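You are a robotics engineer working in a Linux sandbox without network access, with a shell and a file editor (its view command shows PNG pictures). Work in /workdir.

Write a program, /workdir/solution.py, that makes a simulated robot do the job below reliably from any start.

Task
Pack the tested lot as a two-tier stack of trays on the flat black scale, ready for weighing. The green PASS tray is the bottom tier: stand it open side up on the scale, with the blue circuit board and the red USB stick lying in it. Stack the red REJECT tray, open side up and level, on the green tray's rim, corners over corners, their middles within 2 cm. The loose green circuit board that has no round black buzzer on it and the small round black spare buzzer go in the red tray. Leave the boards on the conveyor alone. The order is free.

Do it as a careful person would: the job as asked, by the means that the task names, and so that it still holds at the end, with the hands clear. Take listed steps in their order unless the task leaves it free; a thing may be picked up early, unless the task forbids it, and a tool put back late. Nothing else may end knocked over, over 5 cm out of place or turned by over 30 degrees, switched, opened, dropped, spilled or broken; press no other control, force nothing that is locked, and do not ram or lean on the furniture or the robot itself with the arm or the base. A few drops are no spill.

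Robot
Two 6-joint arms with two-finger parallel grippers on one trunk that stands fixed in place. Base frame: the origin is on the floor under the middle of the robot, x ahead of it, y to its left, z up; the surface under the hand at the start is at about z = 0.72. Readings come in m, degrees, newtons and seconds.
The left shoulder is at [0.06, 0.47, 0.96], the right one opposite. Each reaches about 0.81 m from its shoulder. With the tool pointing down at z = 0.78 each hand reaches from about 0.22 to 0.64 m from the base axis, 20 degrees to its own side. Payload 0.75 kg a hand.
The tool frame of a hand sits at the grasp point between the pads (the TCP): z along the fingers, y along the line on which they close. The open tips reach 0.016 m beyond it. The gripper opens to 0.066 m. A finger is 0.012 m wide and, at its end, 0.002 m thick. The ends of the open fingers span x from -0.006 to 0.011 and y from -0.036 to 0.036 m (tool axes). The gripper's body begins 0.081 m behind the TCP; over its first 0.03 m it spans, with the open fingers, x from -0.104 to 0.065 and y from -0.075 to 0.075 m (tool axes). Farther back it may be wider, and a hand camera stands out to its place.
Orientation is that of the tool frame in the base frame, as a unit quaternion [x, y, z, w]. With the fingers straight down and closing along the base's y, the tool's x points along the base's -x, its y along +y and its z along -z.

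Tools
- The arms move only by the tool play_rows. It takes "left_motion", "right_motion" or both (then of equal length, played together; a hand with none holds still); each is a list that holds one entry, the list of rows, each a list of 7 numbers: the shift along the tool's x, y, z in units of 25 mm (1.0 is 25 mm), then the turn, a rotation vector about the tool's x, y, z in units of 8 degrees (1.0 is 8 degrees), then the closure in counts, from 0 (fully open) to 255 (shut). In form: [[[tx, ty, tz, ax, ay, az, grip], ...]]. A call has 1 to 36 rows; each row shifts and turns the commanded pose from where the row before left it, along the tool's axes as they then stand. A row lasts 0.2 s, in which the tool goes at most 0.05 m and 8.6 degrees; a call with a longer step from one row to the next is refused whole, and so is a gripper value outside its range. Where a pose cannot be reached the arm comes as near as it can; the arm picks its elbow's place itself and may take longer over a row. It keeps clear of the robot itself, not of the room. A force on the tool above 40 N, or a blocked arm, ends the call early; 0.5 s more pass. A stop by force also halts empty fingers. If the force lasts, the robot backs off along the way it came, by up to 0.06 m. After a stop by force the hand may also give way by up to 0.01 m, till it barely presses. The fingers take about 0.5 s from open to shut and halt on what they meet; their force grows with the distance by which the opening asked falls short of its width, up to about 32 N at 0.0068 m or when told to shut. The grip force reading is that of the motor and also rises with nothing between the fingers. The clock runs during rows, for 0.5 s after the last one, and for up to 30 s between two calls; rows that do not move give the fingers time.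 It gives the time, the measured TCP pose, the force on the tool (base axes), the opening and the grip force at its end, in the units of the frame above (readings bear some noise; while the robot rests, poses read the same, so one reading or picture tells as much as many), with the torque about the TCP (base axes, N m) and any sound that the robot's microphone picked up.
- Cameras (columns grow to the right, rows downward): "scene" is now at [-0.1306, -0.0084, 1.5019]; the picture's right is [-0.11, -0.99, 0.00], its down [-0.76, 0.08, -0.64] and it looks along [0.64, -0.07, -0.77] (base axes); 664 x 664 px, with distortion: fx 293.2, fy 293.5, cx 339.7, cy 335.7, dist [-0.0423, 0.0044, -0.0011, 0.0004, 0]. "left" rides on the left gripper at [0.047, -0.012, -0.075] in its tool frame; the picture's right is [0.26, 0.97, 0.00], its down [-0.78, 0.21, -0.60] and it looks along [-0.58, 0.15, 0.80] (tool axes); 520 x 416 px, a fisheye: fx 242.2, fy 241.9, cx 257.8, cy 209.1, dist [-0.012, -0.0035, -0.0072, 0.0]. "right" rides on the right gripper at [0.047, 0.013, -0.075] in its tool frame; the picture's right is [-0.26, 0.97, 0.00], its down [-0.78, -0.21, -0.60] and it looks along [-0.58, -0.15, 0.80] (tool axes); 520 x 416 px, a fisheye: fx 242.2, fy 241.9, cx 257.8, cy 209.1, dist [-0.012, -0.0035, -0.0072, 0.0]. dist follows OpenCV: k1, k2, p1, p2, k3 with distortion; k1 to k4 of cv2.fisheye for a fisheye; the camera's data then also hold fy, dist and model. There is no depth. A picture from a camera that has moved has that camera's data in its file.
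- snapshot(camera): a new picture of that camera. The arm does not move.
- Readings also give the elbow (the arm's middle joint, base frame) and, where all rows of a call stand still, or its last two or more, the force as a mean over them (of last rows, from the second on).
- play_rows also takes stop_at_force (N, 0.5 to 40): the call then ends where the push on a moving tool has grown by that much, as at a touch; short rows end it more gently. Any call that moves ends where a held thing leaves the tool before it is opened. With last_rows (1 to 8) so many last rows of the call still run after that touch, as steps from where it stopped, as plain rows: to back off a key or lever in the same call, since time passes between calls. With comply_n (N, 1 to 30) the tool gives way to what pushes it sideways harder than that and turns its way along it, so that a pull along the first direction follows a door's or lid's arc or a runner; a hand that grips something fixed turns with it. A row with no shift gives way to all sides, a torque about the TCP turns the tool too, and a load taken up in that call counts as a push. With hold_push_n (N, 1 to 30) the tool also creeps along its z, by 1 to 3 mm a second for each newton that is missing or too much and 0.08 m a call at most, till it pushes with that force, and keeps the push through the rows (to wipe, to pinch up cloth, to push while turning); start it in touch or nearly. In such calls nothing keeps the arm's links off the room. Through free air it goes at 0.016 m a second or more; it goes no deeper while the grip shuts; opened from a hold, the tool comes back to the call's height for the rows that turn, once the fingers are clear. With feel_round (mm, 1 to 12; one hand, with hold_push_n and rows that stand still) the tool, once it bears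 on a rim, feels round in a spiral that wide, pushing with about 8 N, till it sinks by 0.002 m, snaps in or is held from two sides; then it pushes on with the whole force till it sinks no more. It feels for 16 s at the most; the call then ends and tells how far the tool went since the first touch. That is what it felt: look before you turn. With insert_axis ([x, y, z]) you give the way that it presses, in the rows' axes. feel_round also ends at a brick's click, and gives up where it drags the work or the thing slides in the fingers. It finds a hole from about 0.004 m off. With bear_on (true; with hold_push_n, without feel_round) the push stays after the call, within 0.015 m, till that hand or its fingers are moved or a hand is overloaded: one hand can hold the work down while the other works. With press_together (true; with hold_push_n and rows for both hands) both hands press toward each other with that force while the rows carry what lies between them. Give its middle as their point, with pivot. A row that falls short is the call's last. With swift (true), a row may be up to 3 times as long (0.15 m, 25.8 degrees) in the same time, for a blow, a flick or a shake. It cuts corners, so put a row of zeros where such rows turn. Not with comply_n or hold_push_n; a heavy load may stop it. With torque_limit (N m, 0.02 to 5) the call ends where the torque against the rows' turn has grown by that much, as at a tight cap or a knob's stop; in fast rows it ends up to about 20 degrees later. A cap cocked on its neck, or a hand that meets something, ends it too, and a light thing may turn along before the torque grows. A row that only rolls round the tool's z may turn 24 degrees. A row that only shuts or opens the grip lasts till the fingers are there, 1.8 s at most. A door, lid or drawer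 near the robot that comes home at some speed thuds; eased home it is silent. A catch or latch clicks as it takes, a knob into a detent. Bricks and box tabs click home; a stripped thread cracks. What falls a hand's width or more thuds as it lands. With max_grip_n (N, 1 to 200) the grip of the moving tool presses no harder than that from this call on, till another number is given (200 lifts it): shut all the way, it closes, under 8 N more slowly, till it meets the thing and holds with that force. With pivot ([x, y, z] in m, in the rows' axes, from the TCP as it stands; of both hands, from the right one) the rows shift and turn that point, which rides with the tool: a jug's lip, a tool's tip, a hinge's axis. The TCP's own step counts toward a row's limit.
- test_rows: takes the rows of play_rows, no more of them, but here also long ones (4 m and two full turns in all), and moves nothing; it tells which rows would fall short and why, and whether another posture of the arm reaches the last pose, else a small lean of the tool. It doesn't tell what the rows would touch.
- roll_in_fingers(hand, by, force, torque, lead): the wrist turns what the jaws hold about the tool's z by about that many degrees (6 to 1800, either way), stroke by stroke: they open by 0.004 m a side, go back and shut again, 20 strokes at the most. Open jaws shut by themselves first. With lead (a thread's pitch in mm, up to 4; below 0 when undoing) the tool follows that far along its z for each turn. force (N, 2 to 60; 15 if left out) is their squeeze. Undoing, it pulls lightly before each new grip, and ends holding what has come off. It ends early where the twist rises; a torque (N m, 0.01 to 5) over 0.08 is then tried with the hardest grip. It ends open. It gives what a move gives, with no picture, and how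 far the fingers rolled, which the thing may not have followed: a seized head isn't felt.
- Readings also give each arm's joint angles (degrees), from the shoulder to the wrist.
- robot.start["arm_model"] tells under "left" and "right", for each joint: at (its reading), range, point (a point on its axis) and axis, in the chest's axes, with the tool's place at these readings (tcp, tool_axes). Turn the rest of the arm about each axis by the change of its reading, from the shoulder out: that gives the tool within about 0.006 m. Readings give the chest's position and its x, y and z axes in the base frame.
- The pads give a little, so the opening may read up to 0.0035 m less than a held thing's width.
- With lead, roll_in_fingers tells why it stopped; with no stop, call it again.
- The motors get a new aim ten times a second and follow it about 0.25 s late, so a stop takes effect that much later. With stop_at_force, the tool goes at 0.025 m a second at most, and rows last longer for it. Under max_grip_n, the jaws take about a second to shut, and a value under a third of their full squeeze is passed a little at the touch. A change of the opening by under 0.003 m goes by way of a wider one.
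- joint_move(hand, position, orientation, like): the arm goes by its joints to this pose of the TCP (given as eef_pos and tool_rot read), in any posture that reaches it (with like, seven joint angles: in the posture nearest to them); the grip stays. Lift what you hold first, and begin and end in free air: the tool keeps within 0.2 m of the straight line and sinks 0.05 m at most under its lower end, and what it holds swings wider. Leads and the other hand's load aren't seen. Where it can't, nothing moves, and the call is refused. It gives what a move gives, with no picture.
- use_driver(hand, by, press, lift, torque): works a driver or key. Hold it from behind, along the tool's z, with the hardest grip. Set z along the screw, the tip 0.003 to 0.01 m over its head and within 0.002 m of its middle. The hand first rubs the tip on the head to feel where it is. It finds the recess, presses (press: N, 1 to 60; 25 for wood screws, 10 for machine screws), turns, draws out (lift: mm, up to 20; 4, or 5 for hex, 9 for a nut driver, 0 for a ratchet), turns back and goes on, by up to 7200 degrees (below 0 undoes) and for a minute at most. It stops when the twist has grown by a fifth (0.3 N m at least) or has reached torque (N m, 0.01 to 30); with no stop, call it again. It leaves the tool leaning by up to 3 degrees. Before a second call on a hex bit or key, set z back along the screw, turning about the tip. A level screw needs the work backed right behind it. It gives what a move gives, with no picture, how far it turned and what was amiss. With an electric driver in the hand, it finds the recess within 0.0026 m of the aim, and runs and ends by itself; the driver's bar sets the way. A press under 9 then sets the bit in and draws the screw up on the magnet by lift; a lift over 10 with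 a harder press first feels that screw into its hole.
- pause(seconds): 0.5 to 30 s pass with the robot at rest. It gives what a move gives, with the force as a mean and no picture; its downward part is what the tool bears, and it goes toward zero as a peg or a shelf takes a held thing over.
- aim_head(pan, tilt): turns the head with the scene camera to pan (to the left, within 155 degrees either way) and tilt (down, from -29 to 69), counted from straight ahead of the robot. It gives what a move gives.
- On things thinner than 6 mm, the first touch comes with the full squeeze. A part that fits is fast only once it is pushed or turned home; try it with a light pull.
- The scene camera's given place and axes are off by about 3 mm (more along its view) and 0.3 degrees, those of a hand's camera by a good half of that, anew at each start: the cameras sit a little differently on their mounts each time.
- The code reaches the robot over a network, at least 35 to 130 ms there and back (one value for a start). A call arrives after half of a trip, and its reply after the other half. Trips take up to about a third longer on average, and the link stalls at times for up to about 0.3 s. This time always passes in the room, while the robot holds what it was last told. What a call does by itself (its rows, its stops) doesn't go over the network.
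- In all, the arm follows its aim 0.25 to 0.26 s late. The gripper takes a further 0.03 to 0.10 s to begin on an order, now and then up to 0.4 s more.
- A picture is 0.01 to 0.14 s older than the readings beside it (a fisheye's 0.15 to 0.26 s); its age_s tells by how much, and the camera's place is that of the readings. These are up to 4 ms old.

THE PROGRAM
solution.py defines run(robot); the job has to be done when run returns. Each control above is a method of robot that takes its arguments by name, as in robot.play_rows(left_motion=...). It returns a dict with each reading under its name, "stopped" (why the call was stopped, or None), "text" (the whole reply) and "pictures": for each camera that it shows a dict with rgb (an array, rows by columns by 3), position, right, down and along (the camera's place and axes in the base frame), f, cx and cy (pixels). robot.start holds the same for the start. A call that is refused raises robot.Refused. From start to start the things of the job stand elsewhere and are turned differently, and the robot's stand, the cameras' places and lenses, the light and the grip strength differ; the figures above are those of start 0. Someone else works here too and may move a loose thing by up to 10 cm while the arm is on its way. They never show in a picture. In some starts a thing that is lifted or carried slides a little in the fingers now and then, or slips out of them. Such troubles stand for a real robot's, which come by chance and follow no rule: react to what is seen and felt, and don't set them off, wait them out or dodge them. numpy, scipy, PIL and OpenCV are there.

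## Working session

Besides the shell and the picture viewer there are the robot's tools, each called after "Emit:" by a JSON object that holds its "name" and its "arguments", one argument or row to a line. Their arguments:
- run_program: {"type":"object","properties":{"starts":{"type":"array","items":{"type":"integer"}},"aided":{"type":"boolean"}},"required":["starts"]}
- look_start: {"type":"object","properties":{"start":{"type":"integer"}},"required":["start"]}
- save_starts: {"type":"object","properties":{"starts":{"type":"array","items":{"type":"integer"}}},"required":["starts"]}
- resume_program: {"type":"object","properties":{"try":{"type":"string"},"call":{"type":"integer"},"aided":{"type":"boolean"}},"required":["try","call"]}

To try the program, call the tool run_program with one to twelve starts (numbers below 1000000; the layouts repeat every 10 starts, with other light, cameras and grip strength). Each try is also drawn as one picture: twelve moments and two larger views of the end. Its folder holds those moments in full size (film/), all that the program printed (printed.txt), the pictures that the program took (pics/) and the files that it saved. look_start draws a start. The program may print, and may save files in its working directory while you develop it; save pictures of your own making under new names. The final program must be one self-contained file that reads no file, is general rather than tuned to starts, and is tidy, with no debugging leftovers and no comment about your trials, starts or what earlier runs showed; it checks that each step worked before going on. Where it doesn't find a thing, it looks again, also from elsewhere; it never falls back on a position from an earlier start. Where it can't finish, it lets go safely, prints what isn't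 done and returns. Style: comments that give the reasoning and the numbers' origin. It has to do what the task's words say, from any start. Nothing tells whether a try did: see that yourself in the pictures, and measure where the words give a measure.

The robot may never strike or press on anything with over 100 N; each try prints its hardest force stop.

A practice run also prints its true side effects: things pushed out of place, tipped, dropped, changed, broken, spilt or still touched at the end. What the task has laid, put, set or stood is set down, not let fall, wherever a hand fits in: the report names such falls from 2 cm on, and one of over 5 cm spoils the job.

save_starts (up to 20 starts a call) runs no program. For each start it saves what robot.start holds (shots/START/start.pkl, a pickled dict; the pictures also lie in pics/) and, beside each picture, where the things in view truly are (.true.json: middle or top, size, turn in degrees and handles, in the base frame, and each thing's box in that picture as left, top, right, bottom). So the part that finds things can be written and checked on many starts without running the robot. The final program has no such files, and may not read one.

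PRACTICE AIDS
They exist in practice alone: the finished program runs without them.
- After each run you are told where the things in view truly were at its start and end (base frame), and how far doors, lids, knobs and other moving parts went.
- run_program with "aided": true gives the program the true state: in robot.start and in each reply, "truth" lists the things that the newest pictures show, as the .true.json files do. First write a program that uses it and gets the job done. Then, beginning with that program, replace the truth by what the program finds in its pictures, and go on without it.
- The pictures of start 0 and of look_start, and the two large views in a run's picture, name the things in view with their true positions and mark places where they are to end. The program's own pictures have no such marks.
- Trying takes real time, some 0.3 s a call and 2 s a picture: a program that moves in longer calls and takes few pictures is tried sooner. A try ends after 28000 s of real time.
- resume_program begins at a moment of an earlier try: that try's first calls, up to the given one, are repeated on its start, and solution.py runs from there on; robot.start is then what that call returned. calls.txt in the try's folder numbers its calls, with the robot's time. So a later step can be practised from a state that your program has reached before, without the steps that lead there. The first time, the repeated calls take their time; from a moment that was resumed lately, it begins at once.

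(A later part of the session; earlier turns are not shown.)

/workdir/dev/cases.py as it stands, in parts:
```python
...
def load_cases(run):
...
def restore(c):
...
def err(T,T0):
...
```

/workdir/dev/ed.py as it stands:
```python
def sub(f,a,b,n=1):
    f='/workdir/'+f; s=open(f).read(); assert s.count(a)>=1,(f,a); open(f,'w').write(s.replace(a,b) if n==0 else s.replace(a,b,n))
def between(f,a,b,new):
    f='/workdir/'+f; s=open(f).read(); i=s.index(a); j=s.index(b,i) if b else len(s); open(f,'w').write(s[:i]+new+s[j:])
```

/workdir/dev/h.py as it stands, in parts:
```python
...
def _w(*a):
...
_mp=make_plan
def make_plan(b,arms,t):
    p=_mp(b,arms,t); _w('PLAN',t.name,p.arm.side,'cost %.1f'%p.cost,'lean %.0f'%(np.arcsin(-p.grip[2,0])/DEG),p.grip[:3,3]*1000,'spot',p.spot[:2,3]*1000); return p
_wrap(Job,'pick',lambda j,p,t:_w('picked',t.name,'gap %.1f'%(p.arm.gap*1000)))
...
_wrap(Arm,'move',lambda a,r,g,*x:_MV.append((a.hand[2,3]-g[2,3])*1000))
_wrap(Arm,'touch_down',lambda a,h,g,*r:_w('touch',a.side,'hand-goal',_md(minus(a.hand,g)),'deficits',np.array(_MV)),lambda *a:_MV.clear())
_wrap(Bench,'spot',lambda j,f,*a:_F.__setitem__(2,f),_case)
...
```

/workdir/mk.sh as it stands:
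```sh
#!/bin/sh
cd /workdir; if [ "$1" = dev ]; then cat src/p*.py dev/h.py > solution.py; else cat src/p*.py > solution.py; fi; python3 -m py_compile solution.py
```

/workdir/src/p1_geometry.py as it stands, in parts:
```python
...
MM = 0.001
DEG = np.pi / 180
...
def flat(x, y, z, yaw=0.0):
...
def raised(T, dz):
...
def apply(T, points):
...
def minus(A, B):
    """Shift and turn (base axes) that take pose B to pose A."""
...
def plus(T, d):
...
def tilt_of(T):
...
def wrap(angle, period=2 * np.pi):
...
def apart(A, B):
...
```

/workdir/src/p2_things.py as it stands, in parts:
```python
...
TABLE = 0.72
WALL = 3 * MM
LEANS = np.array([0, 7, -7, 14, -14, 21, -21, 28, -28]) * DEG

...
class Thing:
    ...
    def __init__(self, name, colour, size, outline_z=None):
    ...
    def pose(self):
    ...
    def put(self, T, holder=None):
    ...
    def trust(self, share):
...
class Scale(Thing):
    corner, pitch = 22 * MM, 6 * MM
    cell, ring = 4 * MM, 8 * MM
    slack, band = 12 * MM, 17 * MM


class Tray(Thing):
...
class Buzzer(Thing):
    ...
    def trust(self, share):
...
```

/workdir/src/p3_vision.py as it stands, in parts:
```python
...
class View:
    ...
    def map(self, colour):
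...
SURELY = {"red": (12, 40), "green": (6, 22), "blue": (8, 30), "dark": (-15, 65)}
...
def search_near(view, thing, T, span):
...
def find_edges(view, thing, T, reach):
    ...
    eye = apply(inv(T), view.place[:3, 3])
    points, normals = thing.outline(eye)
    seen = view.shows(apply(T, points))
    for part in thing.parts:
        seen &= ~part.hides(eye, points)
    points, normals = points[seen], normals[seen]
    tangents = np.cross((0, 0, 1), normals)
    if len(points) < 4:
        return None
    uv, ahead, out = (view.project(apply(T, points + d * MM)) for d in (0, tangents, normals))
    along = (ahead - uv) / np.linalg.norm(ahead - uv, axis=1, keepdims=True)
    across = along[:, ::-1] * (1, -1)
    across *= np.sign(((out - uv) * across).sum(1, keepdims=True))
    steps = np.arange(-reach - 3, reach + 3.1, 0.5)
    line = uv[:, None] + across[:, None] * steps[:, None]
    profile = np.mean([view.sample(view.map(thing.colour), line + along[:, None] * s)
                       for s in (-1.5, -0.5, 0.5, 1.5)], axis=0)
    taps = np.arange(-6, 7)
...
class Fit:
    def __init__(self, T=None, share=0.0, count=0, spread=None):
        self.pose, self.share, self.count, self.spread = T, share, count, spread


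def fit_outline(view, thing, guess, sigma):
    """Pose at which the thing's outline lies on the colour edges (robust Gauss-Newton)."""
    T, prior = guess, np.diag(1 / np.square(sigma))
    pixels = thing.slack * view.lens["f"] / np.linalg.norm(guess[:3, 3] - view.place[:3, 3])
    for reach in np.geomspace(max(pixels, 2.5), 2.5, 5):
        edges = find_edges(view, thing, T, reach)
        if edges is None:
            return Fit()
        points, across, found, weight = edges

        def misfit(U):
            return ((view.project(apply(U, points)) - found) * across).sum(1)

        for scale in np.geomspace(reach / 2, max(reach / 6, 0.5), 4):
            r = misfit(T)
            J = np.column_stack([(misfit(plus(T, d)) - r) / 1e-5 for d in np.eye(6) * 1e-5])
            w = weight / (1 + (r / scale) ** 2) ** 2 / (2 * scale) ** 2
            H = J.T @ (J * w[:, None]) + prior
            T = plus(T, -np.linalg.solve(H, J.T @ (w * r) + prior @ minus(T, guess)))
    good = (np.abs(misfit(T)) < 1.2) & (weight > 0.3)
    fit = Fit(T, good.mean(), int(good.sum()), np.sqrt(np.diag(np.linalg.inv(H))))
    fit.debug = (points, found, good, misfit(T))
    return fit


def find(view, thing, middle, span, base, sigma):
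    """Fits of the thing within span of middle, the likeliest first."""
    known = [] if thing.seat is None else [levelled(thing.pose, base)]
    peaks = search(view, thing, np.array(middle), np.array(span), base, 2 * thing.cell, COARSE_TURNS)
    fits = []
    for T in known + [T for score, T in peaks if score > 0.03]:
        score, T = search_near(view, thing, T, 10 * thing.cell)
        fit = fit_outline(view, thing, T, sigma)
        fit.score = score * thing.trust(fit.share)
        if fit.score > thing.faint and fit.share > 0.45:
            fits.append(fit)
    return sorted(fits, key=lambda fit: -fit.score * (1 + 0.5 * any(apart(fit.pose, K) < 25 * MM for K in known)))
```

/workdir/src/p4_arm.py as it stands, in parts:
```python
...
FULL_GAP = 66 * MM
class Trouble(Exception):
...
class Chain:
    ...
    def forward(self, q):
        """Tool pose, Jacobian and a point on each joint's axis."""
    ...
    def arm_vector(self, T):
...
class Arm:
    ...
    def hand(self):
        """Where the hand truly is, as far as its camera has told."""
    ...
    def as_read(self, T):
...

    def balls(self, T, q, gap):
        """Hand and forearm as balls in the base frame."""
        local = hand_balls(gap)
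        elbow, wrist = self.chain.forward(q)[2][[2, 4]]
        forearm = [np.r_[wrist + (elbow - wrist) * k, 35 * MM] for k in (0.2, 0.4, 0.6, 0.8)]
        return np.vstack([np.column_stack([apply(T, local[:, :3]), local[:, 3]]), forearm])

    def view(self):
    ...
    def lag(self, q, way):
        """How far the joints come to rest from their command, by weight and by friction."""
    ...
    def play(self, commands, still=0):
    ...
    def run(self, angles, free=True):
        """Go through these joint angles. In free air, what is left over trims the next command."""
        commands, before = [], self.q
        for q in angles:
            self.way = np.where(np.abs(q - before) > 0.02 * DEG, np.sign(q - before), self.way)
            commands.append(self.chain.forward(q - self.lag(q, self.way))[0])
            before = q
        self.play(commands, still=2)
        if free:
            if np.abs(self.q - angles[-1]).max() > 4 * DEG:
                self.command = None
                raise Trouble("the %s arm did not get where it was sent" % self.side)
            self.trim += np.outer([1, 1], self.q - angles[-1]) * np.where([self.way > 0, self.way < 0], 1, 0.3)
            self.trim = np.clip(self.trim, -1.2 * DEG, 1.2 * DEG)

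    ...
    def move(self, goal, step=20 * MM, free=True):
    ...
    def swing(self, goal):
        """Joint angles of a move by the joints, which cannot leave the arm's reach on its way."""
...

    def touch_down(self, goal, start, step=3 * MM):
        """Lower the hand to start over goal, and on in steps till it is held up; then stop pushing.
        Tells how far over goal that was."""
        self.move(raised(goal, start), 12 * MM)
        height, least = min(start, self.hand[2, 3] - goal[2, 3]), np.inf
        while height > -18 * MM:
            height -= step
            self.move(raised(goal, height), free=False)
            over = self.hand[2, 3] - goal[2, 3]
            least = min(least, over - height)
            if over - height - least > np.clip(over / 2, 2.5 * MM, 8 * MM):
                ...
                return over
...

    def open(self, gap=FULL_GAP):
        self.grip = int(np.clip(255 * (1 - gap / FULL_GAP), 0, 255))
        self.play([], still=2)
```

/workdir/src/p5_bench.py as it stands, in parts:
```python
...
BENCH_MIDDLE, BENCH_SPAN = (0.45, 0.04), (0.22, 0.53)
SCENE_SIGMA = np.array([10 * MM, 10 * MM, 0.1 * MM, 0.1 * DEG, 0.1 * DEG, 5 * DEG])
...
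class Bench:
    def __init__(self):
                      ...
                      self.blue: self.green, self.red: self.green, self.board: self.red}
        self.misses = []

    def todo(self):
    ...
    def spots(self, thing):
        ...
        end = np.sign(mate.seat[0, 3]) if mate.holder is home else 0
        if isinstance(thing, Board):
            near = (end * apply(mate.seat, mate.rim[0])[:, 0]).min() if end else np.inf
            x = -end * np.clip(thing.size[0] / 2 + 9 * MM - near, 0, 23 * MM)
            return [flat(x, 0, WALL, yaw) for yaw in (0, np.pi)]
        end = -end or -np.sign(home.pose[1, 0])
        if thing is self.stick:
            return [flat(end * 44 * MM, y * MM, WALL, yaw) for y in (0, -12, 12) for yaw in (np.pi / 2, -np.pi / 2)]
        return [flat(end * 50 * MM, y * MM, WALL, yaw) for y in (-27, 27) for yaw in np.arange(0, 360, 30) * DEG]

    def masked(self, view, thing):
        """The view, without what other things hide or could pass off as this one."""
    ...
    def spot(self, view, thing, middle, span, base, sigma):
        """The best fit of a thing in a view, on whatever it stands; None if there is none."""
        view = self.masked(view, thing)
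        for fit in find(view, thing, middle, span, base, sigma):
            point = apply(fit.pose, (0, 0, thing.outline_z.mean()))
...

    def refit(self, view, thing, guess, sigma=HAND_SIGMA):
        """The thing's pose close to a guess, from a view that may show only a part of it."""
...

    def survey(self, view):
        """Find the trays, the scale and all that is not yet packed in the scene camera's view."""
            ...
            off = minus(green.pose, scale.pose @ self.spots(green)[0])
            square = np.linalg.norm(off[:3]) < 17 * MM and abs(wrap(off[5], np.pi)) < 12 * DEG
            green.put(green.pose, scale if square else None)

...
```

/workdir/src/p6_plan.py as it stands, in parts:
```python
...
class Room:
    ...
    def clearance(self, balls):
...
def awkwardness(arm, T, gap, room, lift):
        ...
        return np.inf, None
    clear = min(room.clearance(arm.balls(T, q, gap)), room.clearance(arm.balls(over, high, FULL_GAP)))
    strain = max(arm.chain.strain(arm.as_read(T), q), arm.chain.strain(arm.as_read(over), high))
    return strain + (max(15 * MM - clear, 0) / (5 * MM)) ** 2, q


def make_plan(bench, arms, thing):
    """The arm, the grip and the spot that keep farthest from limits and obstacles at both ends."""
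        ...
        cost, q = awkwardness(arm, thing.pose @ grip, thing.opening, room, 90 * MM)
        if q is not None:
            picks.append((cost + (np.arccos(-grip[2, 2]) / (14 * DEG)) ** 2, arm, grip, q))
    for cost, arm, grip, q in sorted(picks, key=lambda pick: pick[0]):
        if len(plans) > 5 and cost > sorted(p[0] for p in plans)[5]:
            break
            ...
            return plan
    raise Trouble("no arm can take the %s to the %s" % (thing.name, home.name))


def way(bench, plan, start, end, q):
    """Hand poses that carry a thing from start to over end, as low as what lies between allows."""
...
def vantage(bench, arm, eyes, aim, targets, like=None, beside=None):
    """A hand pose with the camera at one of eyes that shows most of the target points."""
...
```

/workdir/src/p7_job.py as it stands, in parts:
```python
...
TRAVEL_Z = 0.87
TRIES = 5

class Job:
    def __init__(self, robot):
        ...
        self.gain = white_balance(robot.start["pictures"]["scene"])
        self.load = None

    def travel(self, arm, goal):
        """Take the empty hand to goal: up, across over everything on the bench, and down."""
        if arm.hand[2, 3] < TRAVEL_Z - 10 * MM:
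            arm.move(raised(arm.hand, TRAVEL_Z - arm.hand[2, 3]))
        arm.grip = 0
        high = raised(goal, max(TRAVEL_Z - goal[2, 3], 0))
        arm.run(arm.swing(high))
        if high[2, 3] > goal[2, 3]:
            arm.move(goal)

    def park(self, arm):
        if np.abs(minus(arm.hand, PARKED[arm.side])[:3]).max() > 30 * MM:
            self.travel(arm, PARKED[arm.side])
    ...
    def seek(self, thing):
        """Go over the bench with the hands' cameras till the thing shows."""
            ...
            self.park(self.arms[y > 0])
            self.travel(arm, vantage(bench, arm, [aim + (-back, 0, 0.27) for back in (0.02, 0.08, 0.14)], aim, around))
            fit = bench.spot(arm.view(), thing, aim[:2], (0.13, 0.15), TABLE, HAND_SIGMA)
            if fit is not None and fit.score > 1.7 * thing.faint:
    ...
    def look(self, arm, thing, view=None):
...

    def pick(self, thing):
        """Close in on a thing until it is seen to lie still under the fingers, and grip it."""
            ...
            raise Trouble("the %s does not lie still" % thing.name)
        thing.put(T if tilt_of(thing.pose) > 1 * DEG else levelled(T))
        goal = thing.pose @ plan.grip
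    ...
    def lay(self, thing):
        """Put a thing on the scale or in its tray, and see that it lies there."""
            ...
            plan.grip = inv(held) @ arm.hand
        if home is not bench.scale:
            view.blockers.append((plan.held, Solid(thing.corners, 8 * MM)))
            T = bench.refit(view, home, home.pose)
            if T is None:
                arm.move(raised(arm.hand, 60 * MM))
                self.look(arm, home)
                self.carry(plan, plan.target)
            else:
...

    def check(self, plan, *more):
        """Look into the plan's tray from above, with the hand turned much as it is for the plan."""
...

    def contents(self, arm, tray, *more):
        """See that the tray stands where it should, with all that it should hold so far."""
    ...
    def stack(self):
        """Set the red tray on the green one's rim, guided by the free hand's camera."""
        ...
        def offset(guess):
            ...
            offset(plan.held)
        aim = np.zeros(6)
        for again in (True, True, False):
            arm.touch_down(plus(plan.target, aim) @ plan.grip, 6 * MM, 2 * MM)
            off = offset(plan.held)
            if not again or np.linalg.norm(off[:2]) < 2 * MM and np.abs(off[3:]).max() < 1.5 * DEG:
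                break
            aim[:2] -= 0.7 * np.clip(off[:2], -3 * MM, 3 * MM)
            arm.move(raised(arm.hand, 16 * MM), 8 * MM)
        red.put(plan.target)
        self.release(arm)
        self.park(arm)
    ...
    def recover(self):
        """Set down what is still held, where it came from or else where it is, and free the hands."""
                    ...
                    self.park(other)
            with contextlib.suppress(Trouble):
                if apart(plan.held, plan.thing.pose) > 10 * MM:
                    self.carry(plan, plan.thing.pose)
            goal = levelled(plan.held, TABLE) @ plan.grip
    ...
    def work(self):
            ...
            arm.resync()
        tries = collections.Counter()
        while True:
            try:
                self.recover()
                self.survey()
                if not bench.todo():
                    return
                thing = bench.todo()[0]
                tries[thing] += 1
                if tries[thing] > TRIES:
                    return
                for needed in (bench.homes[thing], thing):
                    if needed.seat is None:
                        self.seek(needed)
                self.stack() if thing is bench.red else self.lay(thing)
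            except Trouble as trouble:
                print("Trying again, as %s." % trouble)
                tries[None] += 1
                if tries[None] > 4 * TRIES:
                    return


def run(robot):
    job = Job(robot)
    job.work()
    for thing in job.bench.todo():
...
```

View /workdir/v/a.png

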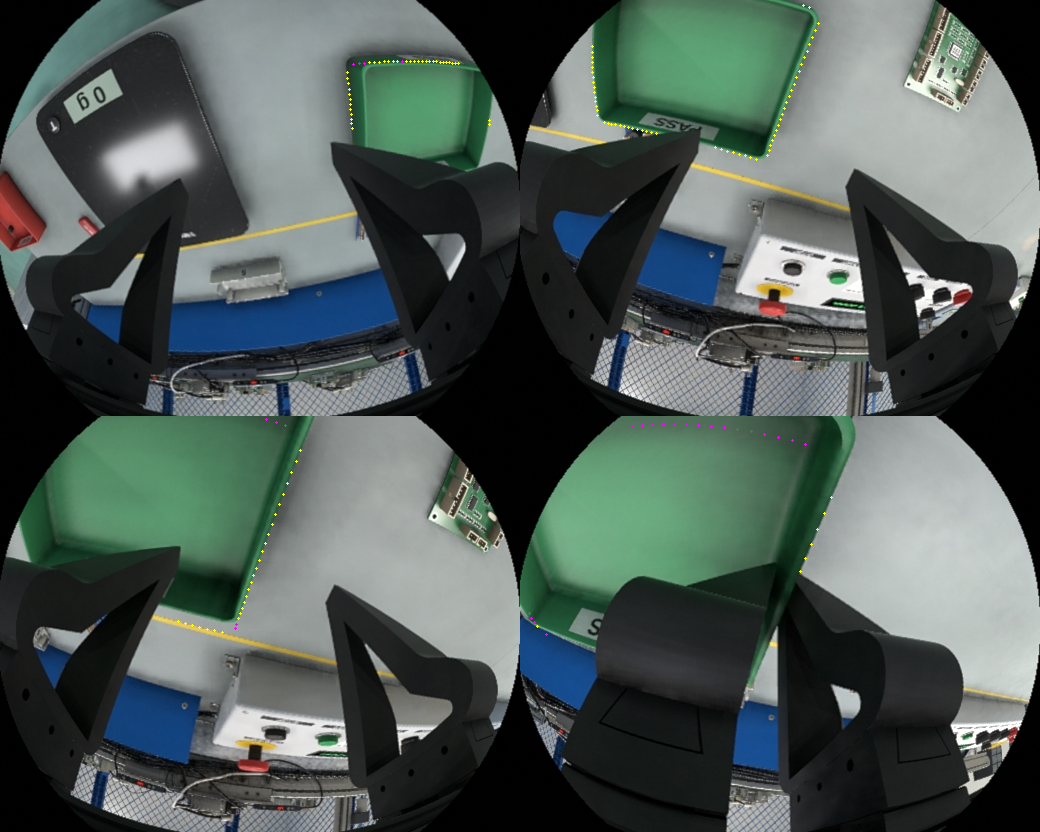

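```bash
cd /workdir && cp -r src src_old2 && cd dev && cat > e9.py <<'E'
from ed import *
# things
sub('src/p2_things.py','LEANS = np.array([0, 7, -7, 14, -14, 21, -21, 28, -28]) * DEG','LEANS = np.array([0, 7, -7, 14, -14, 21, -21, 28, -28, 35, -35, 42]) * DEG')
sub('src/p2_things.py','''    slack, band = 12 * MM, 17 * MM
''','''    slack, band = 12 * MM, 17 * MM
    faint = 0.1
''')
# vision
sub('src/p3_vision.py','''    def __init__(self, T=None, share=0.0, count=0, spread=None):
        self.pose, self.share, self.count, self.spread = T, share, count, spread
''','''    def __init__(self, T=None, good=(), spread=None):
        self.pose, self.spread = T, spread
        self.shown, self.count = len(good), int(np.sum(good))
        self.share = self.count / max(self.shown, 1)
''')
sub('src/p3_vision.py','Fit(T, good.mean(), int(good.sum()), ','Fit(T, good, ')
between('src/p3_vision.py','    fits = []\n    for T in known','    return sorted(fits','''    fits = []
    for guess in known + [T @ flat(0, 0, 0, yaw) for score, T in peaks if score > 0.03 for yaw in (0, np.pi / 2)]:
        score, near = search_near(view, thing, guess, 10 * thing.cell)
        fit = max((fit_outline(view, thing, T, sigma) for T in (near, guess)), key=lambda fit: fit.count * fit.share)
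        fit.score = score * thing.trust(fit.share)
        if fit.score > thing.faint and fit.share > 0.45:
            fits.append(fit)
''')
# arm
sub('src/p4_arm.py','''            commands.append(self.chain.forward(q - self.lag(q, self.way))[0])
''','''            if not free:
                self.way[1] = 1
            commands.append(self.chain.forward(q - self.lag(q, self.way))[0])
''')
between('src/p4_arm.py','    def touch_down','    def open','''    def touch_down(self, goal, start, step=2.5 * MM):
        """Lower the hand to start over goal, and on in steps till it is held up; then stop pushing.
        Tells how far over goal that was."""
        self.move(raised(goal, start), 12 * MM)
        height, over = min(start, self.hand[2, 3] - goal[2, 3]), []
        while height > -20 * MM:
            height -= step
            self.move(raised(goal, height), free=False)
            over.append(self.hand[2, 3] - goal[2, 3])
            if len(over) > 2 and over[-3] - over[-1] < 0.8 * step:
                self.play([self.chain.forward(self.q - self.lag(self.q, np.array([0, -0.4, 0, 0, 0, 0])))[0]], still=1)
                return over[-1]
        raise Trouble("the %s hand met nothing where it should" % self.side)

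''')
sub('src/p4_arm.py','''    def balls(self, T, q, gap):''','''    def within_reach(self, T):
        """T, drawn in towards the shoulder as far as the arm's length asks."""
        v = self.chain.arm_vector(self.as_read(T))
        share = np.sqrt(max(0.595 ** 2 - v[2] ** 2, 0)) / np.linalg.norm(v[:2])
        return pose(v * (1, 1, 0) * min(share - 1, 0)) @ T

    def balls(self, T, q, gap):''')
# bench
between('src/p5_bench.py','        if isinstance(thing, Board):\n            near','        end = -end or','''        if isinstance(thing, Board):
            xs = (-23 * MM, 23 * MM)
            if end:
                near = (end * apply(mate.seat, mate.rim[0])[:, 0]).min()
                xs = [-end * np.clip(thing.size[0] / 2 + 9 * MM - near, 0, 23 * MM)]
            return [flat(x, 0, WALL, yaw) for x in xs for yaw in (0, np.pi)]
''')
between('src/p5_bench.py','        view = self.masked(view, thing)\n        if not isinstance(thing, Tray) and tilt','    def survey','''        view, near = self.masked(view, thing), guess
        if not isinstance(thing, Tray) and tilt_of(guess) < 8 * DEG:
            near = search_near(view, thing, guess, 10 * MM)[1]
        fit = fit_outline(view, thing, near, sigma)
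        if fit.shown < min(0.25 * len(thing.rim[0]), 15):
            return guess
        return fit.pose if fit.share > 0.6 else None

''')
sub('src/p5_bench.py','< 17 * MM and abs(wrap(off[5], np.pi)) < 12 * DEG','< 12 * MM and abs(wrap(off[5], np.pi)) < 8 * DEG')
sub('src/p5_bench.py','''        self.misses = []
''','''        self.waits_for = {self.stick: [self.green], self.blue: [self.green], self.board: [self.red],
                          self.red: [self.green, self.stick, self.blue]}
        self.misses = []
''')
# plan
sub('src/p6_plan.py','''    clear = min(room.clearance(arm.balls(T, q, gap)), room.clearance(arm.balls(over, high, FULL_GAP)))
''','''    balls = arm.balls(T, q, gap)
    clear = min(room.clearance(balls), room.clearance(arm.balls(over, high, FULL_GAP)),
                min(z - r for z, r in balls[:, 2:] if r > 10 * MM) - TABLE - 10 * MM)
''')
sub('src/p6_plan.py','def make_plan(bench, arms, thing):','def make_plan(bench, arms, thing, failed=()):')
sub('src/p6_plan.py','''        if q is not None:
            picks.append(''','''        if q is not None:
            cost += 3 * sum(old.arm is arm and old.thing is thing and
                            np.linalg.norm(minus(old.grip, grip)[3:]) < 40 * DEG for old in failed)
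            picks.append(''')
# job
sub('src/p7_job.py','TRIES = 5','TRIES = 6')
sub('src/p7_job.py','''        self.load = None

    def travel''','''        self.plan, self.failed, self.load = None, [], None

    def travel''')
between('src/p7_job.py','        if arm.hand[2, 3] < TRAVEL_Z - 10','    def park','''        if arm.hand[2, 3] < TRAVEL_Z - 10 * MM:
            arm.move(arm.within_reach(raised(arm.hand, TRAVEL_Z - arm.hand[2, 3])))
        arm.grip = 0
        if goal[2, 3] < TRAVEL_Z:
            arm.run(arm.swing(arm.within_reach(raised(goal, TRAVEL_Z - goal[2, 3]))))
            arm.move(goal)
        else:
            arm.run(arm.swing(goal))

''')
sub('src/p7_job.py','''            self.travel(arm, vantage(bench, arm, [aim + (-back, 0, 0.27) for back in (0.02, 0.08, 0.14)], aim, around))
''','''            with contextlib.suppress(Trouble):
                self.travel(arm, vantage(bench, arm, [aim + (-back, 0, 0.27) for back in (0.02, 0.08, 0.14)], aim, around))
''')
between('src/p7_job.py','    def pick(self','        thing.put(T if tilt_of','''    def choose(self, thing):
        self.plan = make_plan(self.bench, self.arms, thing, self.failed)
        if self.plan is None:
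            if not isinstance(thing, Tray):
                self.bench.misses.append((thing, thing.pose))
            raise Trouble("no arm can take the %s to the %s" % (thing.name, self.bench.homes[thing].name))
        return self.plan

    def pick(self, thing):
        """Close in on a thing until it is seen to lie still under the fingers, and grip it."""
        bench, used = self.bench, None
        plan = self.choose(thing)
        for _ in range(6):
            arm, planned = plan.arm, thing.pose
            if used not in (None, arm):
                self.park(used)
            if isinstance(thing, Tray):
                self.check(arm, thing, thing.pose @ plan.grip)
            else:
                if used is not arm:
                    self.check(arm, plan.home, plan.target @ plan.grip)
                self.travel(arm, raised(thing.pose @ plan.grip, 90 * MM))
                self.look(arm, thing)
            used = arm
            if apart(thing.pose, planned) > 15 * MM or not way(bench, plan, thing.pose, plan.target, None):
                plan = self.choose(thing)
                continue
            if isinstance(thing, Tray):
                self.travel(arm, raised(thing.pose @ plan.grip, 70 * MM))
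            arm.move(raised(thing.pose @ plan.grip, 35 * MM))
            T = bench.refit(arm.view(), thing, thing.pose)
            if T is not None and apart(T, thing.pose) < 8 * MM:
                break
        else:
            raise Trouble("the %s does not lie still" % thing.name)
''')
sub('src/p6_plan.py','''    raise Trouble("no arm can take the %s to the %s" % (thing.name, home.name))
''','''    return None
''')
sub('src/p7_job.py','''        if home is not bench.scale:
            self.check(plan, thing)
''','''        if home is not bench.scale:
            twist = arm.twist
            self.check(arm, home, plan.target @ plan.grip, thing)
            if home is bench.red and tilt_of(pose(R=arm.twist @ twist.T)) > 4 * DEG:
                home.put(home.pose)
                raise Trouble("the red tray has tipped")
''')
between('src/p7_job.py','    def check(self','    def contents','''    def check(self, arm, tray, like, *more):
        """Look into a tray from above, with the hand turned much as it is in the pose like."""
        middle = apply(tray.pose, (0, 0, 20 * MM))
        near = arm.chain.shoulder - middle
        near *= (1, 1, 0) / np.linalg.norm(near[:2])
        eyes = [middle + near * shift + (0, 0, 0.2) for shift in (0, 0.03, 0.06)]
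        rim = apply(raised(tray.pose, tray.size[2]), tray.rim[0])
        self.travel(arm, vantage(self.bench, arm, eyes, middle, rim, like=like))
        self.contents(arm, tray, *more)

''')
between('src/p7_job.py','        aim = np.zeros(6)','        red.put(plan.target)','''        aim = np.zeros(6)
        for left in reversed(range(7)):
            arm.touch_down(plus(plan.target, aim) @ plan.grip, 8 * MM, 2 * MM)
            off = offset(plan.held)
            walls = np.abs(off[:3] @ green.pose[:3, :2]) + abs(off[5]) * green.size[1::-1] / 4
            if not left or off[2] < 2.5 * MM and walls.min() < 1.8 * MM and walls.max() < 3.5 * MM:
                break
            aim[:2] -= 0.5 * np.clip(off[:2], -3 * MM, 3 * MM)
            arm.move(raised(arm.hand, 20 * MM), 8 * MM)
''')
between('src/p7_job.py','        tries = collections.Counter()','\n\ndef run(','''        tries = collections.Counter()
        while len(self.failed) < 4 * TRIES:
            self.plan = None
            try:
                self.recover()
                self.survey()
                todo = bench.todo()
                ready = [t for t in todo if tries[t] < TRIES and not set(bench.waits_for.get(t, ())) & set(todo)]
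                if not ready:
                    return
                thing = min(ready, key=lambda t: tries[t] // 2)
                tries[thing] += 1
                for needed in (bench.homes[thing], thing):
                    if needed.seat is None:
                        self.seek(needed)
                self.stack() if thing is bench.red else self.lay(thing)
            except Trouble as trouble:
                print("Trying again, as %s." % trouble)
                self.failed.append(self.plan)
        with contextlib.suppress(Trouble):
            self.recover()
''')
sub('src/p6_plan.py','old.arm is arm and old.thing is thing and','old is not None and old.arm is arm and old.thing is thing and')
# harness
sub('dev/h.py','''def make_plan(b,arms,t):
    p=_mp(b,arms,t); _w(''','''def make_plan(b,arms,t,*a):
    p=_mp(b,arms,t,*a)
    if p is None: return p
    _w(''')
sub('dev/h.py',"_w('touch',a.side,'hand-goal',","_w('touch',a.side,'over %.1f'%(h*1000),'hand-goal',")
E
python3 e9.py && cd .. && ./mk.sh dev && cd dev && cat c1.py && time python3 c1.py 2>&1 | tail -70 | cut -c1-150
```

```text
# offline: plans from the true layouts
from lib import *
import time
NAMES={'kitchen scale':'scale','pass tray':'green','reject tray':'red','circuit board':'blue','circuit board without a buzzer':'board','usb stick':'stick','spare buzzer':'buzzer'}
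class R: pass
def make(i):
    r=R(); r.start=pickle.load(open(f'/workdir/shots/{i}/start.pkl','rb')); j=Job(r); LOG,_=load(20+i%10)
    for n,a in NAMES.items(): getattr(j.bench,a).put(true_pose(LOG[1]['truth'][n]))
    return j
if __name__=='__main__':
  for i in range(10):
    j=make(i); b=j.bench; out=''; t0=time.time()
    for t,h in b.homes.items():
        try: p=make_plan(b,j.arms,t)
        except Trouble as e: out+='| %s NONE '%t.name; t.put(h.pose@b.spots(t)[0],h); continue
        a=p.arm; q0=a.angles(t.pose@p.grip); q1=a.angles(h.pose@p.spot@p.grip); lean=np.arcsin(-p.grip[2,0])/DEG
        out+='| %s%s c%.0f l%.0f r%.0f>%.0f '%(t.name[0]+t.name.split()[-1][0],a.side[0],p.cost,lean,q0[5]/DEG,q1[5]/DEG)
        if t is b.red:
            w=j.arms[a is j.arms[0]]; P=j.post(p,w)
            out+='w%s eye%s'%((((p.target@p.grip)-h.pose)[:2,3]*1000).round(),(((P@w.mount)-h.pose)[:2,3]*1000).round())
        t.put(h.pose@p.spot,h)
    print(i,out,'%.1fs'%(time.time()-t0))
0 | bbr c5 l-28 r-117>-45 | gtr c1 l7 r61>46 | Usr c9 l7 r30>48 | bbl c5 l21 r54>-44 | rtr c1 l-0 r25>-141 w[ -1. -78.] eye[ 0. 72.]| gbl c7 l-28 r14>
1 | bbr c2 l-14 r-11>-12 | gtl c0 l-0 r20>43 | Usr c7 l-7 r-78>-122 | bbl c3 l7 r35>-48 | rtr c1 l7 r48>55 w[ -1. -78.] eye[ 0. 72.]| gbl c1 l-7 r49>1
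2 | bbr c5 l-28 r-86>-42 | gtl c0 l-0 r49>56 | Usr c7 l14 r-69>-141 | bbl c4 l14 r-94>-38 | rtr c1 l-0 r25>-135 w[ -1. -78.] eye[ 0. 72.]| gbl c9 l14 
3 | bbr c3 l14 r21>127 | gtl c0 l-0 r21>50 | Usr c6 l-7 r-29>50 | bbl c3 l-0 r-83>-36 | rtr c0 l-0 r44>53 w[  1. -78.] eye[ 0. 72.]| gbl c0 l-0 r-38>-
4 | bbr c3 l14 r41>111 | gtl c0 l-0 r36>50 | Usr c6 l-7 r-135>-129 | bbl c4 l7 r-63>-39 | rtr c0 l-0 r14>44 w[  1. -78.] eye[ 0. 72.]| gbl c2 l14 r-12
5 | bbr c2 l-14 r-21>-23 | gtr c1 l-0 r-121>-34 | Usr c6 l-0 r57>48 | bbl c4 l14 r46>-37 | rtr c0 l-7 r8>38 w[  3. -78.] eye[ 0. 72.]| gbl c2 l14 r-12
6 | bbr c2 l-14 r-84>-69 | gtl c0 l-0 r-37>-35 | Usr c6 l7 r27>58 | bbl c8 l28 r108>-80 | rtr c0 l-0 r21>50 w[  1. -78.] eye[ 0. 72.]| gbl c1 l-0 r-87
7 | bbr c2 l-14 r-24>-27 | gtl c2 l-14 r-23>-112 | Usr c6 l-0 r55>46 | bbl c5 l21 r67>-40 | rtr c1 l-0 r32>-138 w[ -1. -78.] eye[ 0. 72.]| gbl c5 l-28
8 | bbr c3 l-14 r-95>-22 | gtl c0 l-0 r56>52 | Usr c6 l-0 r18>47 | bbl c3 l7 r67>-37 | rtr c1 l-7 r29>-128 w[ -3. -78.] eye[ 0. 72.]| gbl c4 l14 r37>-
9 | bbr c3 l-0 r-43>-69 | gtl c0 l-0 r12>50 | Usr c6 l7 r30>57 | bbl c20 l7 r-14>-41 | rtr c0 l-0 r18>50 w[  1. -78.] eye[ 0. 72.]| gbl c0 l-0 r-65>-3
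real	2m34.610s
user	2m33.652s
sys	0m1.094s
```

```bash
cd /workdir/dev && time python3 reg.py 008 009 010
```

```text
BAD 009_start30 27 right red tray None None
BAD 009_start30 67 right red tray None None
BAD 009_start30 106 right red tray None None
BAD 009_start30 143 right red tray None None
BAD 009_start30 183 right red tray None None
BAD 009_start31 13 right buzzer None None
BAD 009_start33 72 right red tray None None
BAD 009_start33 93 scene buzzer None None
BAD 009_start35 13 right buzzer None None
BAD 009_start35 23 right buzzer None None
BAD 009_start36 18 right buzzer None None
BAD 010_start40 55 right green tray None None
BAD 010_start42 29 right red tray None None
BAD 010_start42 68 right red tray None None
BAD 010_start42 104 right red tray None None
BAD 010_start42 163 right red tray None None
BAD 010_start43 60 left scale None None
BAD 010_start43 65 right scale None None
BAD 010_start43 67 right scale None None
BAD 010_start43 70 left scale None None
BAD 010_start43 72 left scale None None
BAD 010_start43 76 right scale None None
BAD 010_start43 81 left scale None None
BAD 010_start43 86 right scale None None
BAD 010_start43 88 right scale None None
BAD 010_start43 91 left scale None None
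BAD 010_start43 93 left scale None None
BAD 010_start43 97 right scale None None
BAD 010_start43 102 left scale None None
BAD 010_start43 107 right scale None None
BAD 010_start43 109 right scale None None
BAD 010_start43 112 left scale None None
BAD 010_start43 114 left scale None None
BAD 010_start43 123 left scale None None
BAD 010_start43 128 right scale None None
BAD 010_start43 130 right scale None None
BAD 010_start43 133 left scale None None
BAD 010_start43 135 left scale None None
BAD 010_start43 144 left scale None None
BAD 010_start43 149 right scale None None
BAD 010_start43 151 right scale None None
BAD 010_start43 154 left scale None None
BAD 010_start43 156 left scale None None
BAD 010_start48 139 left USB stick [0.93, 1.0] [27.1 19.2 -1.   1.9  0.4]
BAD 010_start48 173 left USB stick [0.95, 1.0] [22.8 19.3 -1.7  1.2  0.4]
hand USB stick 58 score min 0.70 med 0.96 share min 0.85 med 1.00
hand blue board 46 score min 0.28 med 0.53 share min 0.63 med 0.86
hand buzzer 68 score min 0.18 med 0.35 share min 0.67 med 1.00
hand green board 26 score min 0.26 med 0.63 share min 0.62 med 0.98
hand green tray 86 score min 0.34 med 0.66 share min 0.74 med 1.00
hand red tray 84 score min 0.31 med 0.66 share min 0.98 med 1.00
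hand scale 13 score min 0.16 med 0.19 share min 0.74 med 0.87
scene USB stick 20 score min 0.71 med 0.91 share min 1.00 med 1.00
scene blue board 21 score min 0.47 med 0.54 share min 0.65 med 0.74
scene buzzer 22 score min 0.23 med 0.44 share min 0.67 med 1.00
scene green board 20 score min 0.21 med 0.50 share min 0.51 med 0.80
scene green tray 61 score min 0.26 med 0.63 share min 0.57 med 0.88
scene red tray 36 score min 0.33 med 0.60 share min 0.56 med 0.81
scene scale 33 score min 0.13 med 0.25 share min 0.79 med 0.97
real	5m3.447s
user	9m48.540s
sys	0m7.400s
```

```bash
cd /workdir/dev && cat > t3.py <<'E'
from cases import *
from multiprocessing import Pool
def one(c):
    b,v,t=restore(c); t.faint=0.0; F=find(b.masked(v,t),t,BENCH_MIDDLE,BENCH_SPAN,TABLE,SCENE_SIGMA); T0=c['truth']['scale']
    ok=lambda f: np.linalg.norm(err(f.pose,T0)[:2])<18 and abs(err(f.pose,T0)[3])<8
    tr=[f for f in F if ok(f)]; fa=[f for f in F if not ok(f)]
    return c['run'][-7:],c['call'],'%.2f/%.2f'%(tr[0].score,tr[0].share) if tr else None,'%.2f/%.2f'%(fa[0].score,fa[0].share) if fa else None
C=[]
for d in sorted(glob.glob('/workdir/runs/0[01][09]_*')):
    cs=[c for c in load_cases(os.path.basename(d)) if c['thing']=='scale' and c['cam']=='scene']
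    C+=[cs[0],cs[-1]]
with Pool(2) as p: R=p.map(one,C)
for a,b in zip(R[::2],R[1::2]): print(*a,'|',*b[1:])
E
python3 t3.py
```

```text
multiprocessing.pool.RemoteTraceback: 
"""
Traceback (most recent call last):
  File "/workdir/dev/t3.py", line 6, in one
    tr=[f for f in F if ok(f)]; fa=[f for f in F if not ok(f)]
                        ~~^^^
  File "/workdir/dev/t3.py", line 5, in <lambda>
    ok=lambda f: np.linalg.norm(err(f.pose,T0)[:2])<18 and abs(err(f.pose,T0)[3])<8
                                ~~~~~~~~~~~~~~^^^^
TypeError: 'NoneType' object is not subscriptable
"""

The above exception was the direct cause of the following exception:

Traceback (most recent call last):
  File "/workdir/dev/t3.py", line 12, in <module>
    with Pool(2) as p: R=p.map(one,C)
                         ~~~~~^^^^^^^
TypeError: 'NoneType' object is not subscriptable
```

```bash
cd /workdir/dev && sed -i "s/^    C+=\[cs\[0\],cs\[-1\]\]/    cs=[c for c in cs if c['truth']['scale'] is not None]; C+=[cs[0],cs[-1]] if cs else []/" t3.py && python3 t3.py
```

```text
start30 6 0.37/1.00 0.10/0.61 | 202 0.36/1.00 0.13/0.63
start31 6 0.37/0.97 0.10/0.61 | 20 0.37/0.98 0.10/0.61
start32 6 0.26/0.97 0.11/0.62 | 11 0.28/0.94 0.11/0.61
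start33 6 0.16/0.88 0.12/0.67 | 96 0.19/0.94 0.14/0.66
start35 6 0.31/0.99 0.10/0.60 | 166 0.19/1.00 0.07/0.56
start36 6 0.37/1.00 0.10/0.62 | 218 0.17/0.85 0.03/0.65
start37 6 0.24/0.97 0.10/0.64 | 11 0.24/0.97 0.11/0.67
start38 6 0.31/0.79 0.10/0.56 | 137 0.29/1.00 0.07/0.55
start39 6 0.33/1.00 0.10/0.59 | 131 0.18/1.00 0.08/0.56
start40 6 0.35/0.88 0.10/0.61 | 149 0.22/0.82 0.07/0.48
start41 6 0.33/0.87 0.10/0.61 | 135 0.22/0.97 0.04/0.76
start42 6 0.24/0.92 0.12/0.62 | 179 0.25/0.90 0.12/0.63
start43 6 0.20/0.90 0.13/0.69 | 158 0.20/0.90 0.14/0.71
start44 6 0.32/1.00 0.10/0.61 | 129 0.20/1.00 0.08/0.61
start45 6 0.28/0.94 0.10/0.61 | 140 0.16/0.97 0.07/0.57
start46 54 0.30/0.97 0.12/0.64 | 151 0.15/0.92 0.06/0.62
start47 6 0.25/1.00 0.12/0.68 | 144 0.21/0.96 0.12/0.59
start48 6 0.43/1.00 0.09/0.58 | 175 0.26/0.85 0.12/0.66
start49 6 0.34/1.00 0.11/0.59 | 135 0.18/0.89 0.09/0.55
```

```bash
cd /workdir/dev && cat > t3.py <<'E'
from cases import *
import lib
from multiprocessing import Pool
def one(a):
    c,rng,fussy=a
    b,v,t=restore(c); t.faint=0.0; t.fussy=fussy; SURELY['dark']=rng; F=find(b.masked(v,t),t,BENCH_MIDDLE,BENCH_SPAN,TABLE,SCENE_SIGMA); T0=c['truth']['scale']
    ok=lambda f: np.linalg.norm(err(f.pose,T0)[:2])<18 and abs(err(f.pose,T0)[3])<8
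    s=lambda f:f.score*f.share**1.5
    return max([s(f) for f in F if ok(f)]+[0]),max([s(f) for f in F if not ok(f)]+[.001])
C=[]
for d in sorted(glob.glob('/workdir/runs/0[01][09]_*')):
    cs=[c for c in load_cases(os.path.basename(d)) if c['thing']=='scale' and c['cam']=='scene' and c['truth']['scale'] is not None]; C+=[cs[0],cs[-1]] if cs else []
np.set_printoptions(precision=2)
for rng,fussy in [((-15,65),.5),((0,40),.5),((10,35),.5),((10,35),.1),((15,45),.2),((5,25),.2)]:
    with Pool(2) as p: R=np.array(p.map(one,[(c,rng,fussy) for c in C]))
    print(rng,fussy,'true',np.sort(R[:,0])[:3],'false',np.sort(R[:,1])[-3:],'ratio',np.sort(R[:,0]/R[:,1])[:4],flush=True)
E
time python3 t3.py
```

```text
(-15, 65) 0.5 true [0.13 0.13 0.14] false [0.07 0.07 0.09] ratio [2.01 2.04 2.25 2.37]
(0, 40) 0.5 true [0.16 0.2  0.2 ] false [0.1  0.1  0.11] ratio [1.8  1.85 2.08 2.32]
(10, 35) 0.5 true [0.18 0.2  0.22] false [0.11 0.11 0.13] ratio [1.51 1.84 1.93 2.56]
(10, 35) 0.1 true [0.28 0.31 0.31] false [0.15 0.16 0.16] ratio [2.11 2.16 2.33 2.38]
(15, 45) 0.2 true [0.25 0.26 0.27] false [0.13 0.13 0.15] ratio [2.28 2.69 2.71 2.88]
(5, 25) 0.2 true [0.23 0.24 0.24] false [0.15 0.16 0.19] ratio [1.54 1.87 2.04 2.09]
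real	2m34.901s
user	4m55.208s
sys	0m1.228s
```

```bash
cd /workdir/dev && python3 - <<'E'
from ed import *
sub('src/p2_things.py','''    faint = 0.1
''','''    faint = 0.08

    def trust(self, share):
        return share ** 3
''')
E
cd .. && ./mk.sh dev
```

```text
(no output)
```

Emit:
{"name": "run_program", "arguments": {
  "starts": [42,43,50,51,52,53,54,55,56,57,58,59],
  "aided": true
}}

```text
start 42: the program ran to its end; ended at 628 s after 279 calls; force stops 1, the hardest at 40 N; side effects: none; picture: runs/011_start42/film.png
truly, at the start (base frame, m): pass tray middle [0.294, 0.134, 0.737], turned -89.0 degrees; kitchen scale pan top [0.378, -0.082, 0.738], turned -90.0 degrees; circuit board middle [0.457, 0.101, 0.727], turned 148.0 degrees; pass tray top [0.294, 0.134, 0.723], turned -89.0 degrees; usb stick middle [0.575, -0.283, 0.724], turned -105.0 degrees; reject tray middle [0.365, -0.406, 0.737], turned -90.0 degrees; circuit board without a buzzer middle [0.407, 0.346, 0.726], turned -90.0 degrees; reject tray top [0.365, -0.406, 0.723], turned -90.0 degrees; spare buzzer middle [0.565, -0.17, 0.725], turned -38.0 degrees; kitchen scale middle [0.36, -0.082, 0.729], turned -90.0 degrees; kitchen scale tare button middle [0.274, -0.137, 0.739], slid to -0.0 (shut 0.0, open 0.002); number five board carrier middle [0.58, -0.032, 0.733], turned 0.0 degrees; black stop button middle [0.55, 0.28, 0.779], slid to -0.0 (shut 0.0, open 0.005); right cylinder cable middle [0.732, -0.241, 0.851]; right switch lead middle [0.724, -0.283, 0.853]; right amplifier lead middle [0.736, -0.107, 0.814]
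truly, at the end (base frame, m): pass tray middle [0.371, -0.086, 0.755], turned -90.0 degrees; kitchen scale pan top [0.378, -0.082, 0.738], turned -90.0 degrees; pass tray top [0.371, -0.086, 0.741], turned -90.0 degrees; reject tray middle [0.372, -0.088, 0.79], turned 89.0 degrees; circuit board without a buzzer middle [0.374, -0.104, 0.783], turned 179.0 degrees; reject tray top [0.372, -0.088, 0.776], turned 89.0 degrees; spare buzzer middle [0.338, -0.04, 0.782], turned 110.0 degrees; speed dial middle [0.55, 0.475, 0.784], turned to 60.0 degrees (shut 0.0, open 120.0); station selector middle [0.55, 0.405, 0.784], turned to 60.0 degrees (shut 0.0, open 120.0); kitchen scale tare button middle [0.274, -0.137, 0.739], slid to -0.0 (shut 0.0, open 0.002); direction switch middle [0.55, 0.545, 0.784], turned to 90.0 degrees (shut 0.0, open 90.0); green start button middle [0.55, 0.34, 0.779], slid to -0.0 (shut 0.0, open 0.005); black stop button middle [0.55, 0.28, 0.779], slid to -0.0 (shut 0.0, open 0.005); kitchen scale middle [0.36, -0.082, 0.729], turned -90.0 degrees; red emergency stop middle [0.645, 0.285, 0.799], slid to 0.0 (shut 0.0, open 0.008); blue spot switch middle [0.645, 0.615, 0.784], turned to 90.0 degrees (shut 0.0, open 90.0)
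truly, parts that move: kitchen scale tare button slides from 0 (shut) to 2 (open) mm: -0 at the start, -0 to -0 on the way, -0 at the end; black stop button slides from 0 (shut) to 5 (open) mm: -0 at the start, -0 to -0 on the way, -0 at the end; speed dial turns from 0 (shut) to 120 (open) degrees: 60 at the start, 60 to 60 on the way, 60 at the end; station selector turns from 0 (shut) to 120 (open) degrees: 60 at the start, 60 to 60 on the way, 60 at the end; direction switch turns from 0 (shut) to 90 (open) degrees: 90 at the start, 90 to 90 on the way, 90 at the end; green start button slides from 0 (shut) to 5 (open) mm: -0 at the start, -0 to -0 on the way, -0 at the end; main switch turns from 0 (shut) to 90 (open) degrees: 90 at the start, 90 to 90 on the way, 90 at the end; red emergency stop slides from 0 (shut) to 8 (open) mm: 0 at the start, 0 to 0 on the way, 0 at the end
Trying again, as stopped in row 3 (left hand): the force on the tool passed its limit at 40 N (the readings are from after the stop); the commanded pose is now the measured one.

start 43: the program ran to its end; ended at 547 s after 247 calls; force stops 0; side effects: none; picture: runs/011_start43/film.png
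truly, at the start (base frame, m): pass tray middle [0.294, 0.219, 0.737], turned 76.0 degrees; kitchen scale pan top [0.378, 0.023, 0.738], turned -90.0 degrees; circuit board middle [0.45, 0.228, 0.727], turned 155.0 degrees; pass tray top [0.294, 0.219, 0.723], turned 76.0 degrees; usb stick middle [0.375, -0.301, 0.724], turned 65.0 degrees; reject tray middle [0.3, -0.158, 0.737], turned -90.0 degrees; circuit board without a buzzer middle [0.392, 0.421, 0.726], turned -134.0 degrees; reject tray top [0.3, -0.158, 0.723], turned -90.0 degrees; spare buzzer middle [0.562, -0.117, 0.725], turned 48.0 degrees; black stop button middle [0.55, 0.28, 0.779], slid to -0.0 (shut 0.0, open 0.005); green start button middle [0.55, 0.34, 0.779], slid to -0.0 (shut 0.0, open 0.005); station selector middle [0.55, 0.405, 0.784], turned to 60.0 degrees (shut 0.0, open 120.0); red emergency stop middle [0.645, 0.285, 0.799], slid to 0.0 (shut 0.0, open 0.008); kitchen scale tare button middle [0.274, -0.032, 0.739], slid to -0.0 (shut 0.0, open 0.002); kitchen scale middle [0.36, 0.023, 0.729], turned -90.0 degrees; speed dial middle [0.55, 0.475, 0.784], turned to 60.0 degrees (shut 0.0, open 120.0)
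truly, at the end (base frame, m): pass tray middle [0.375, 0.018, 0.755], turned 91.0 degrees; kitchen scale pan top [0.378, 0.023, 0.738], turned -90.0 degrees; pass tray top [0.375, 0.018, 0.741], turned 91.0 degrees; reject tray middle [0.376, 0.018, 0.79], turned -89.0 degrees; circuit board without a buzzer middle [0.374, 0.032, 0.783], turned -179.0 degrees; reject tray top [0.376, 0.018, 0.776], turned -89.0 degrees; spare buzzer middle [0.403, -0.028, 0.782], turned -12.0 degrees; speed dial middle [0.55, 0.475, 0.784], turned to 60.0 degrees (shut 0.0, open 120.0); station selector middle [0.55, 0.405, 0.784], turned to 60.0 degrees (shut 0.0, open 120.0); direction switch middle [0.55, 0.545, 0.784], turned to 90.0 degrees (shut 0.0, open 90.0); green start button middle [0.55, 0.34, 0.779], slid to -0.0 (shut 0.0, open 0.005); black stop button middle [0.55, 0.28, 0.779], slid to -0.0 (shut 0.0, open 0.005); kitchen scale tare button middle [0.274, -0.032, 0.739], slid to -0.0 (shut 0.0, open 0.002); red emergency stop middle [0.645, 0.285, 0.799], slid to 0.0 (shut 0.0, open 0.008); blue spot switch middle [0.645, 0.615, 0.784], turned to 90.0 degrees (shut 0.0, open 90.0)
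truly, parts that move: black stop button slides from 0 (shut) to 5 (open) mm: -0 at the start, -0 to -0 on the way, -0 at the end; green start button slides from 0 (shut) to 5 (open) mm: -0 at the start, -0 to -0 on the way, -0 at the end; station selector turns from 0 (shut) to 120 (open) degrees: 60 at the start, 60 to 60 on the way, 60 at the end; red emergency stop slides from 0 (shut) to 8 (open) mm: 0 at the start, 0 to 0 on the way, 0 at the end; kitchen scale tare button slides from 0 (shut) to 2 (open) mm: -0 at the start, -0 to -0 on the way, -0 at the end; speed dial turns from 0 (shut) to 120 (open) degrees: 60 at the start, 60 to 60 on the way, 60 at the end; direction switch turns from 0 (shut) to 90 (open) degrees: 90 at the start, 90 to 90 on the way, 90 at the end; main switch turns from 0 (shut) to 90 (open) degrees: 90 at the start, 90 to 90 on the way, 90 at the end
Trying again, as stopped in row 9 (left hand): the held thing left the tool; the commanded pose is now the measured one.
Trying again, as the left arm did not get where it was sent.

start 50: the program ran to its end; ended at 471 s after 227 calls; force stops 0; side effects: none; picture: runs/011_start50/film.png
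truly, at the start (base frame, m): pass tray middle [0.38, 0.102, 0.737], turned -90.0 degrees; kitchen scale pan top [0.428, -0.098, 0.738], turned -90.0 degrees; circuit board middle [0.546, 0.141, 0.727], turned -89.0 degrees; pass tray top [0.38, 0.102, 0.723], turned -90.0 degrees; usb stick middle [0.474, -0.226, 0.724], turned 5.0 degrees; reject tray middle [0.378, -0.402, 0.737], turned -90.0 degrees; circuit board without a buzzer middle [0.337, 0.368, 0.726], turned -82.0 degrees; reject tray top [0.378, -0.402, 0.723], turned -90.0 degrees; kitchen scale tare button middle [0.324, -0.153, 0.739], slid to -0.0 (shut 0.0, open 0.002); kitchen scale middle [0.41, -0.098, 0.729], turned -90.0 degrees; black stop button middle [0.6, 0.33, 0.779], slid to -0.0 (shut 0.0, open 0.005); number five board carrier middle [0.63, -0.048, 0.733], turned 0.0 degrees; green start button middle [0.6, 0.39, 0.779], slid to -0.0 (shut 0.0, open 0.005); red emergency stop middle [0.695, 0.335, 0.799], slid to 0.0 (shut 0.0, open 0.008); left second amplifier lead middle [0.791, 0.133, 0.846]; left switch lead middle [0.774, 0.267, 0.853]
truly, at the end (base frame, m): pass tray middle [0.417, -0.094, 0.755], turned -88.0 degrees; kitchen scale pan top [0.428, -0.098, 0.738], turned -90.0 degrees; pass tray top [0.417, -0.094, 0.741], turned -88.0 degrees; reject tray middle [0.419, -0.093, 0.79], turned 92.0 degrees; circuit board without a buzzer middle [0.421, -0.107, 0.783], turned 2.0 degrees; reject tray top [0.419, -0.093, 0.776], turned 92.0 degrees; spare buzzer middle [0.392, -0.048, 0.782], turned 142.0 degrees; kitchen scale tare button middle [0.324, -0.153, 0.739], slid to -0.0 (shut 0.0, open 0.002); station selector middle [0.6, 0.455, 0.784], turned to 60.0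 degrees (shut 0.0, open 120.0); green start button middle [0.6, 0.39, 0.779], slid to -0.0 (shut 0.0, open 0.005); speed dial middle [0.6, 0.525, 0.784], turned to 60.0 degrees (shut 0.0, open 120.0); black stop button middle [0.6, 0.33, 0.779], slid to -0.0 (shut 0.0, open 0.005); direction switch middle [0.6, 0.595, 0.784], turned to 90.0 degrees (shut 0.0, open 90.0); kitchen scale middle [0.41, -0.098, 0.729], turned -90.0 degrees; red emergency stop middle [0.695, 0.335, 0.799], slid to 0.0 (shut 0.0, open 0.008)
truly, parts that move: kitchen scale tare button slides from 0 (shut) to 2 (open) mm: -0 at the start, -0 to -0 on the way, -0 at the end; black stop button slides from 0 (shut) to 5 (open) mm: -0 at the start, -0 to -0 on the way, -0 at the end; green start button slides from 0 (shut) to 5 (open) mm: -0 at the start, -0 to -0 on the way, -0 at the end; red emergency stop slides from 0 (shut) to 8 (open) mm: 0 at the start, 0 to 0 on the way, 0 at the end; station selector turns from 0 (shut) to 120 (open) degrees: 60 at the start, 60 to 60 on the way, 60 at the end; speed dial turns from 0 (shut) to 120 (open) degrees: 60 at the start, 60 to 60 on the way, 60 at the end; direction switch turns from 0 (shut) to 90 (open) degrees: 90 at the start, 90 to 90 on the way, 90 at the end; right near clamp jaw slides from 0 (shut) to 60 (open) mm: 0.3 at the start, 0.3 to 0.3 on the way, 0.3 at the end

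start 51: the program ran to its end; ended at 491 s after 231 calls; force stops 0; side effects: none; picture: runs/011_start51/film.png
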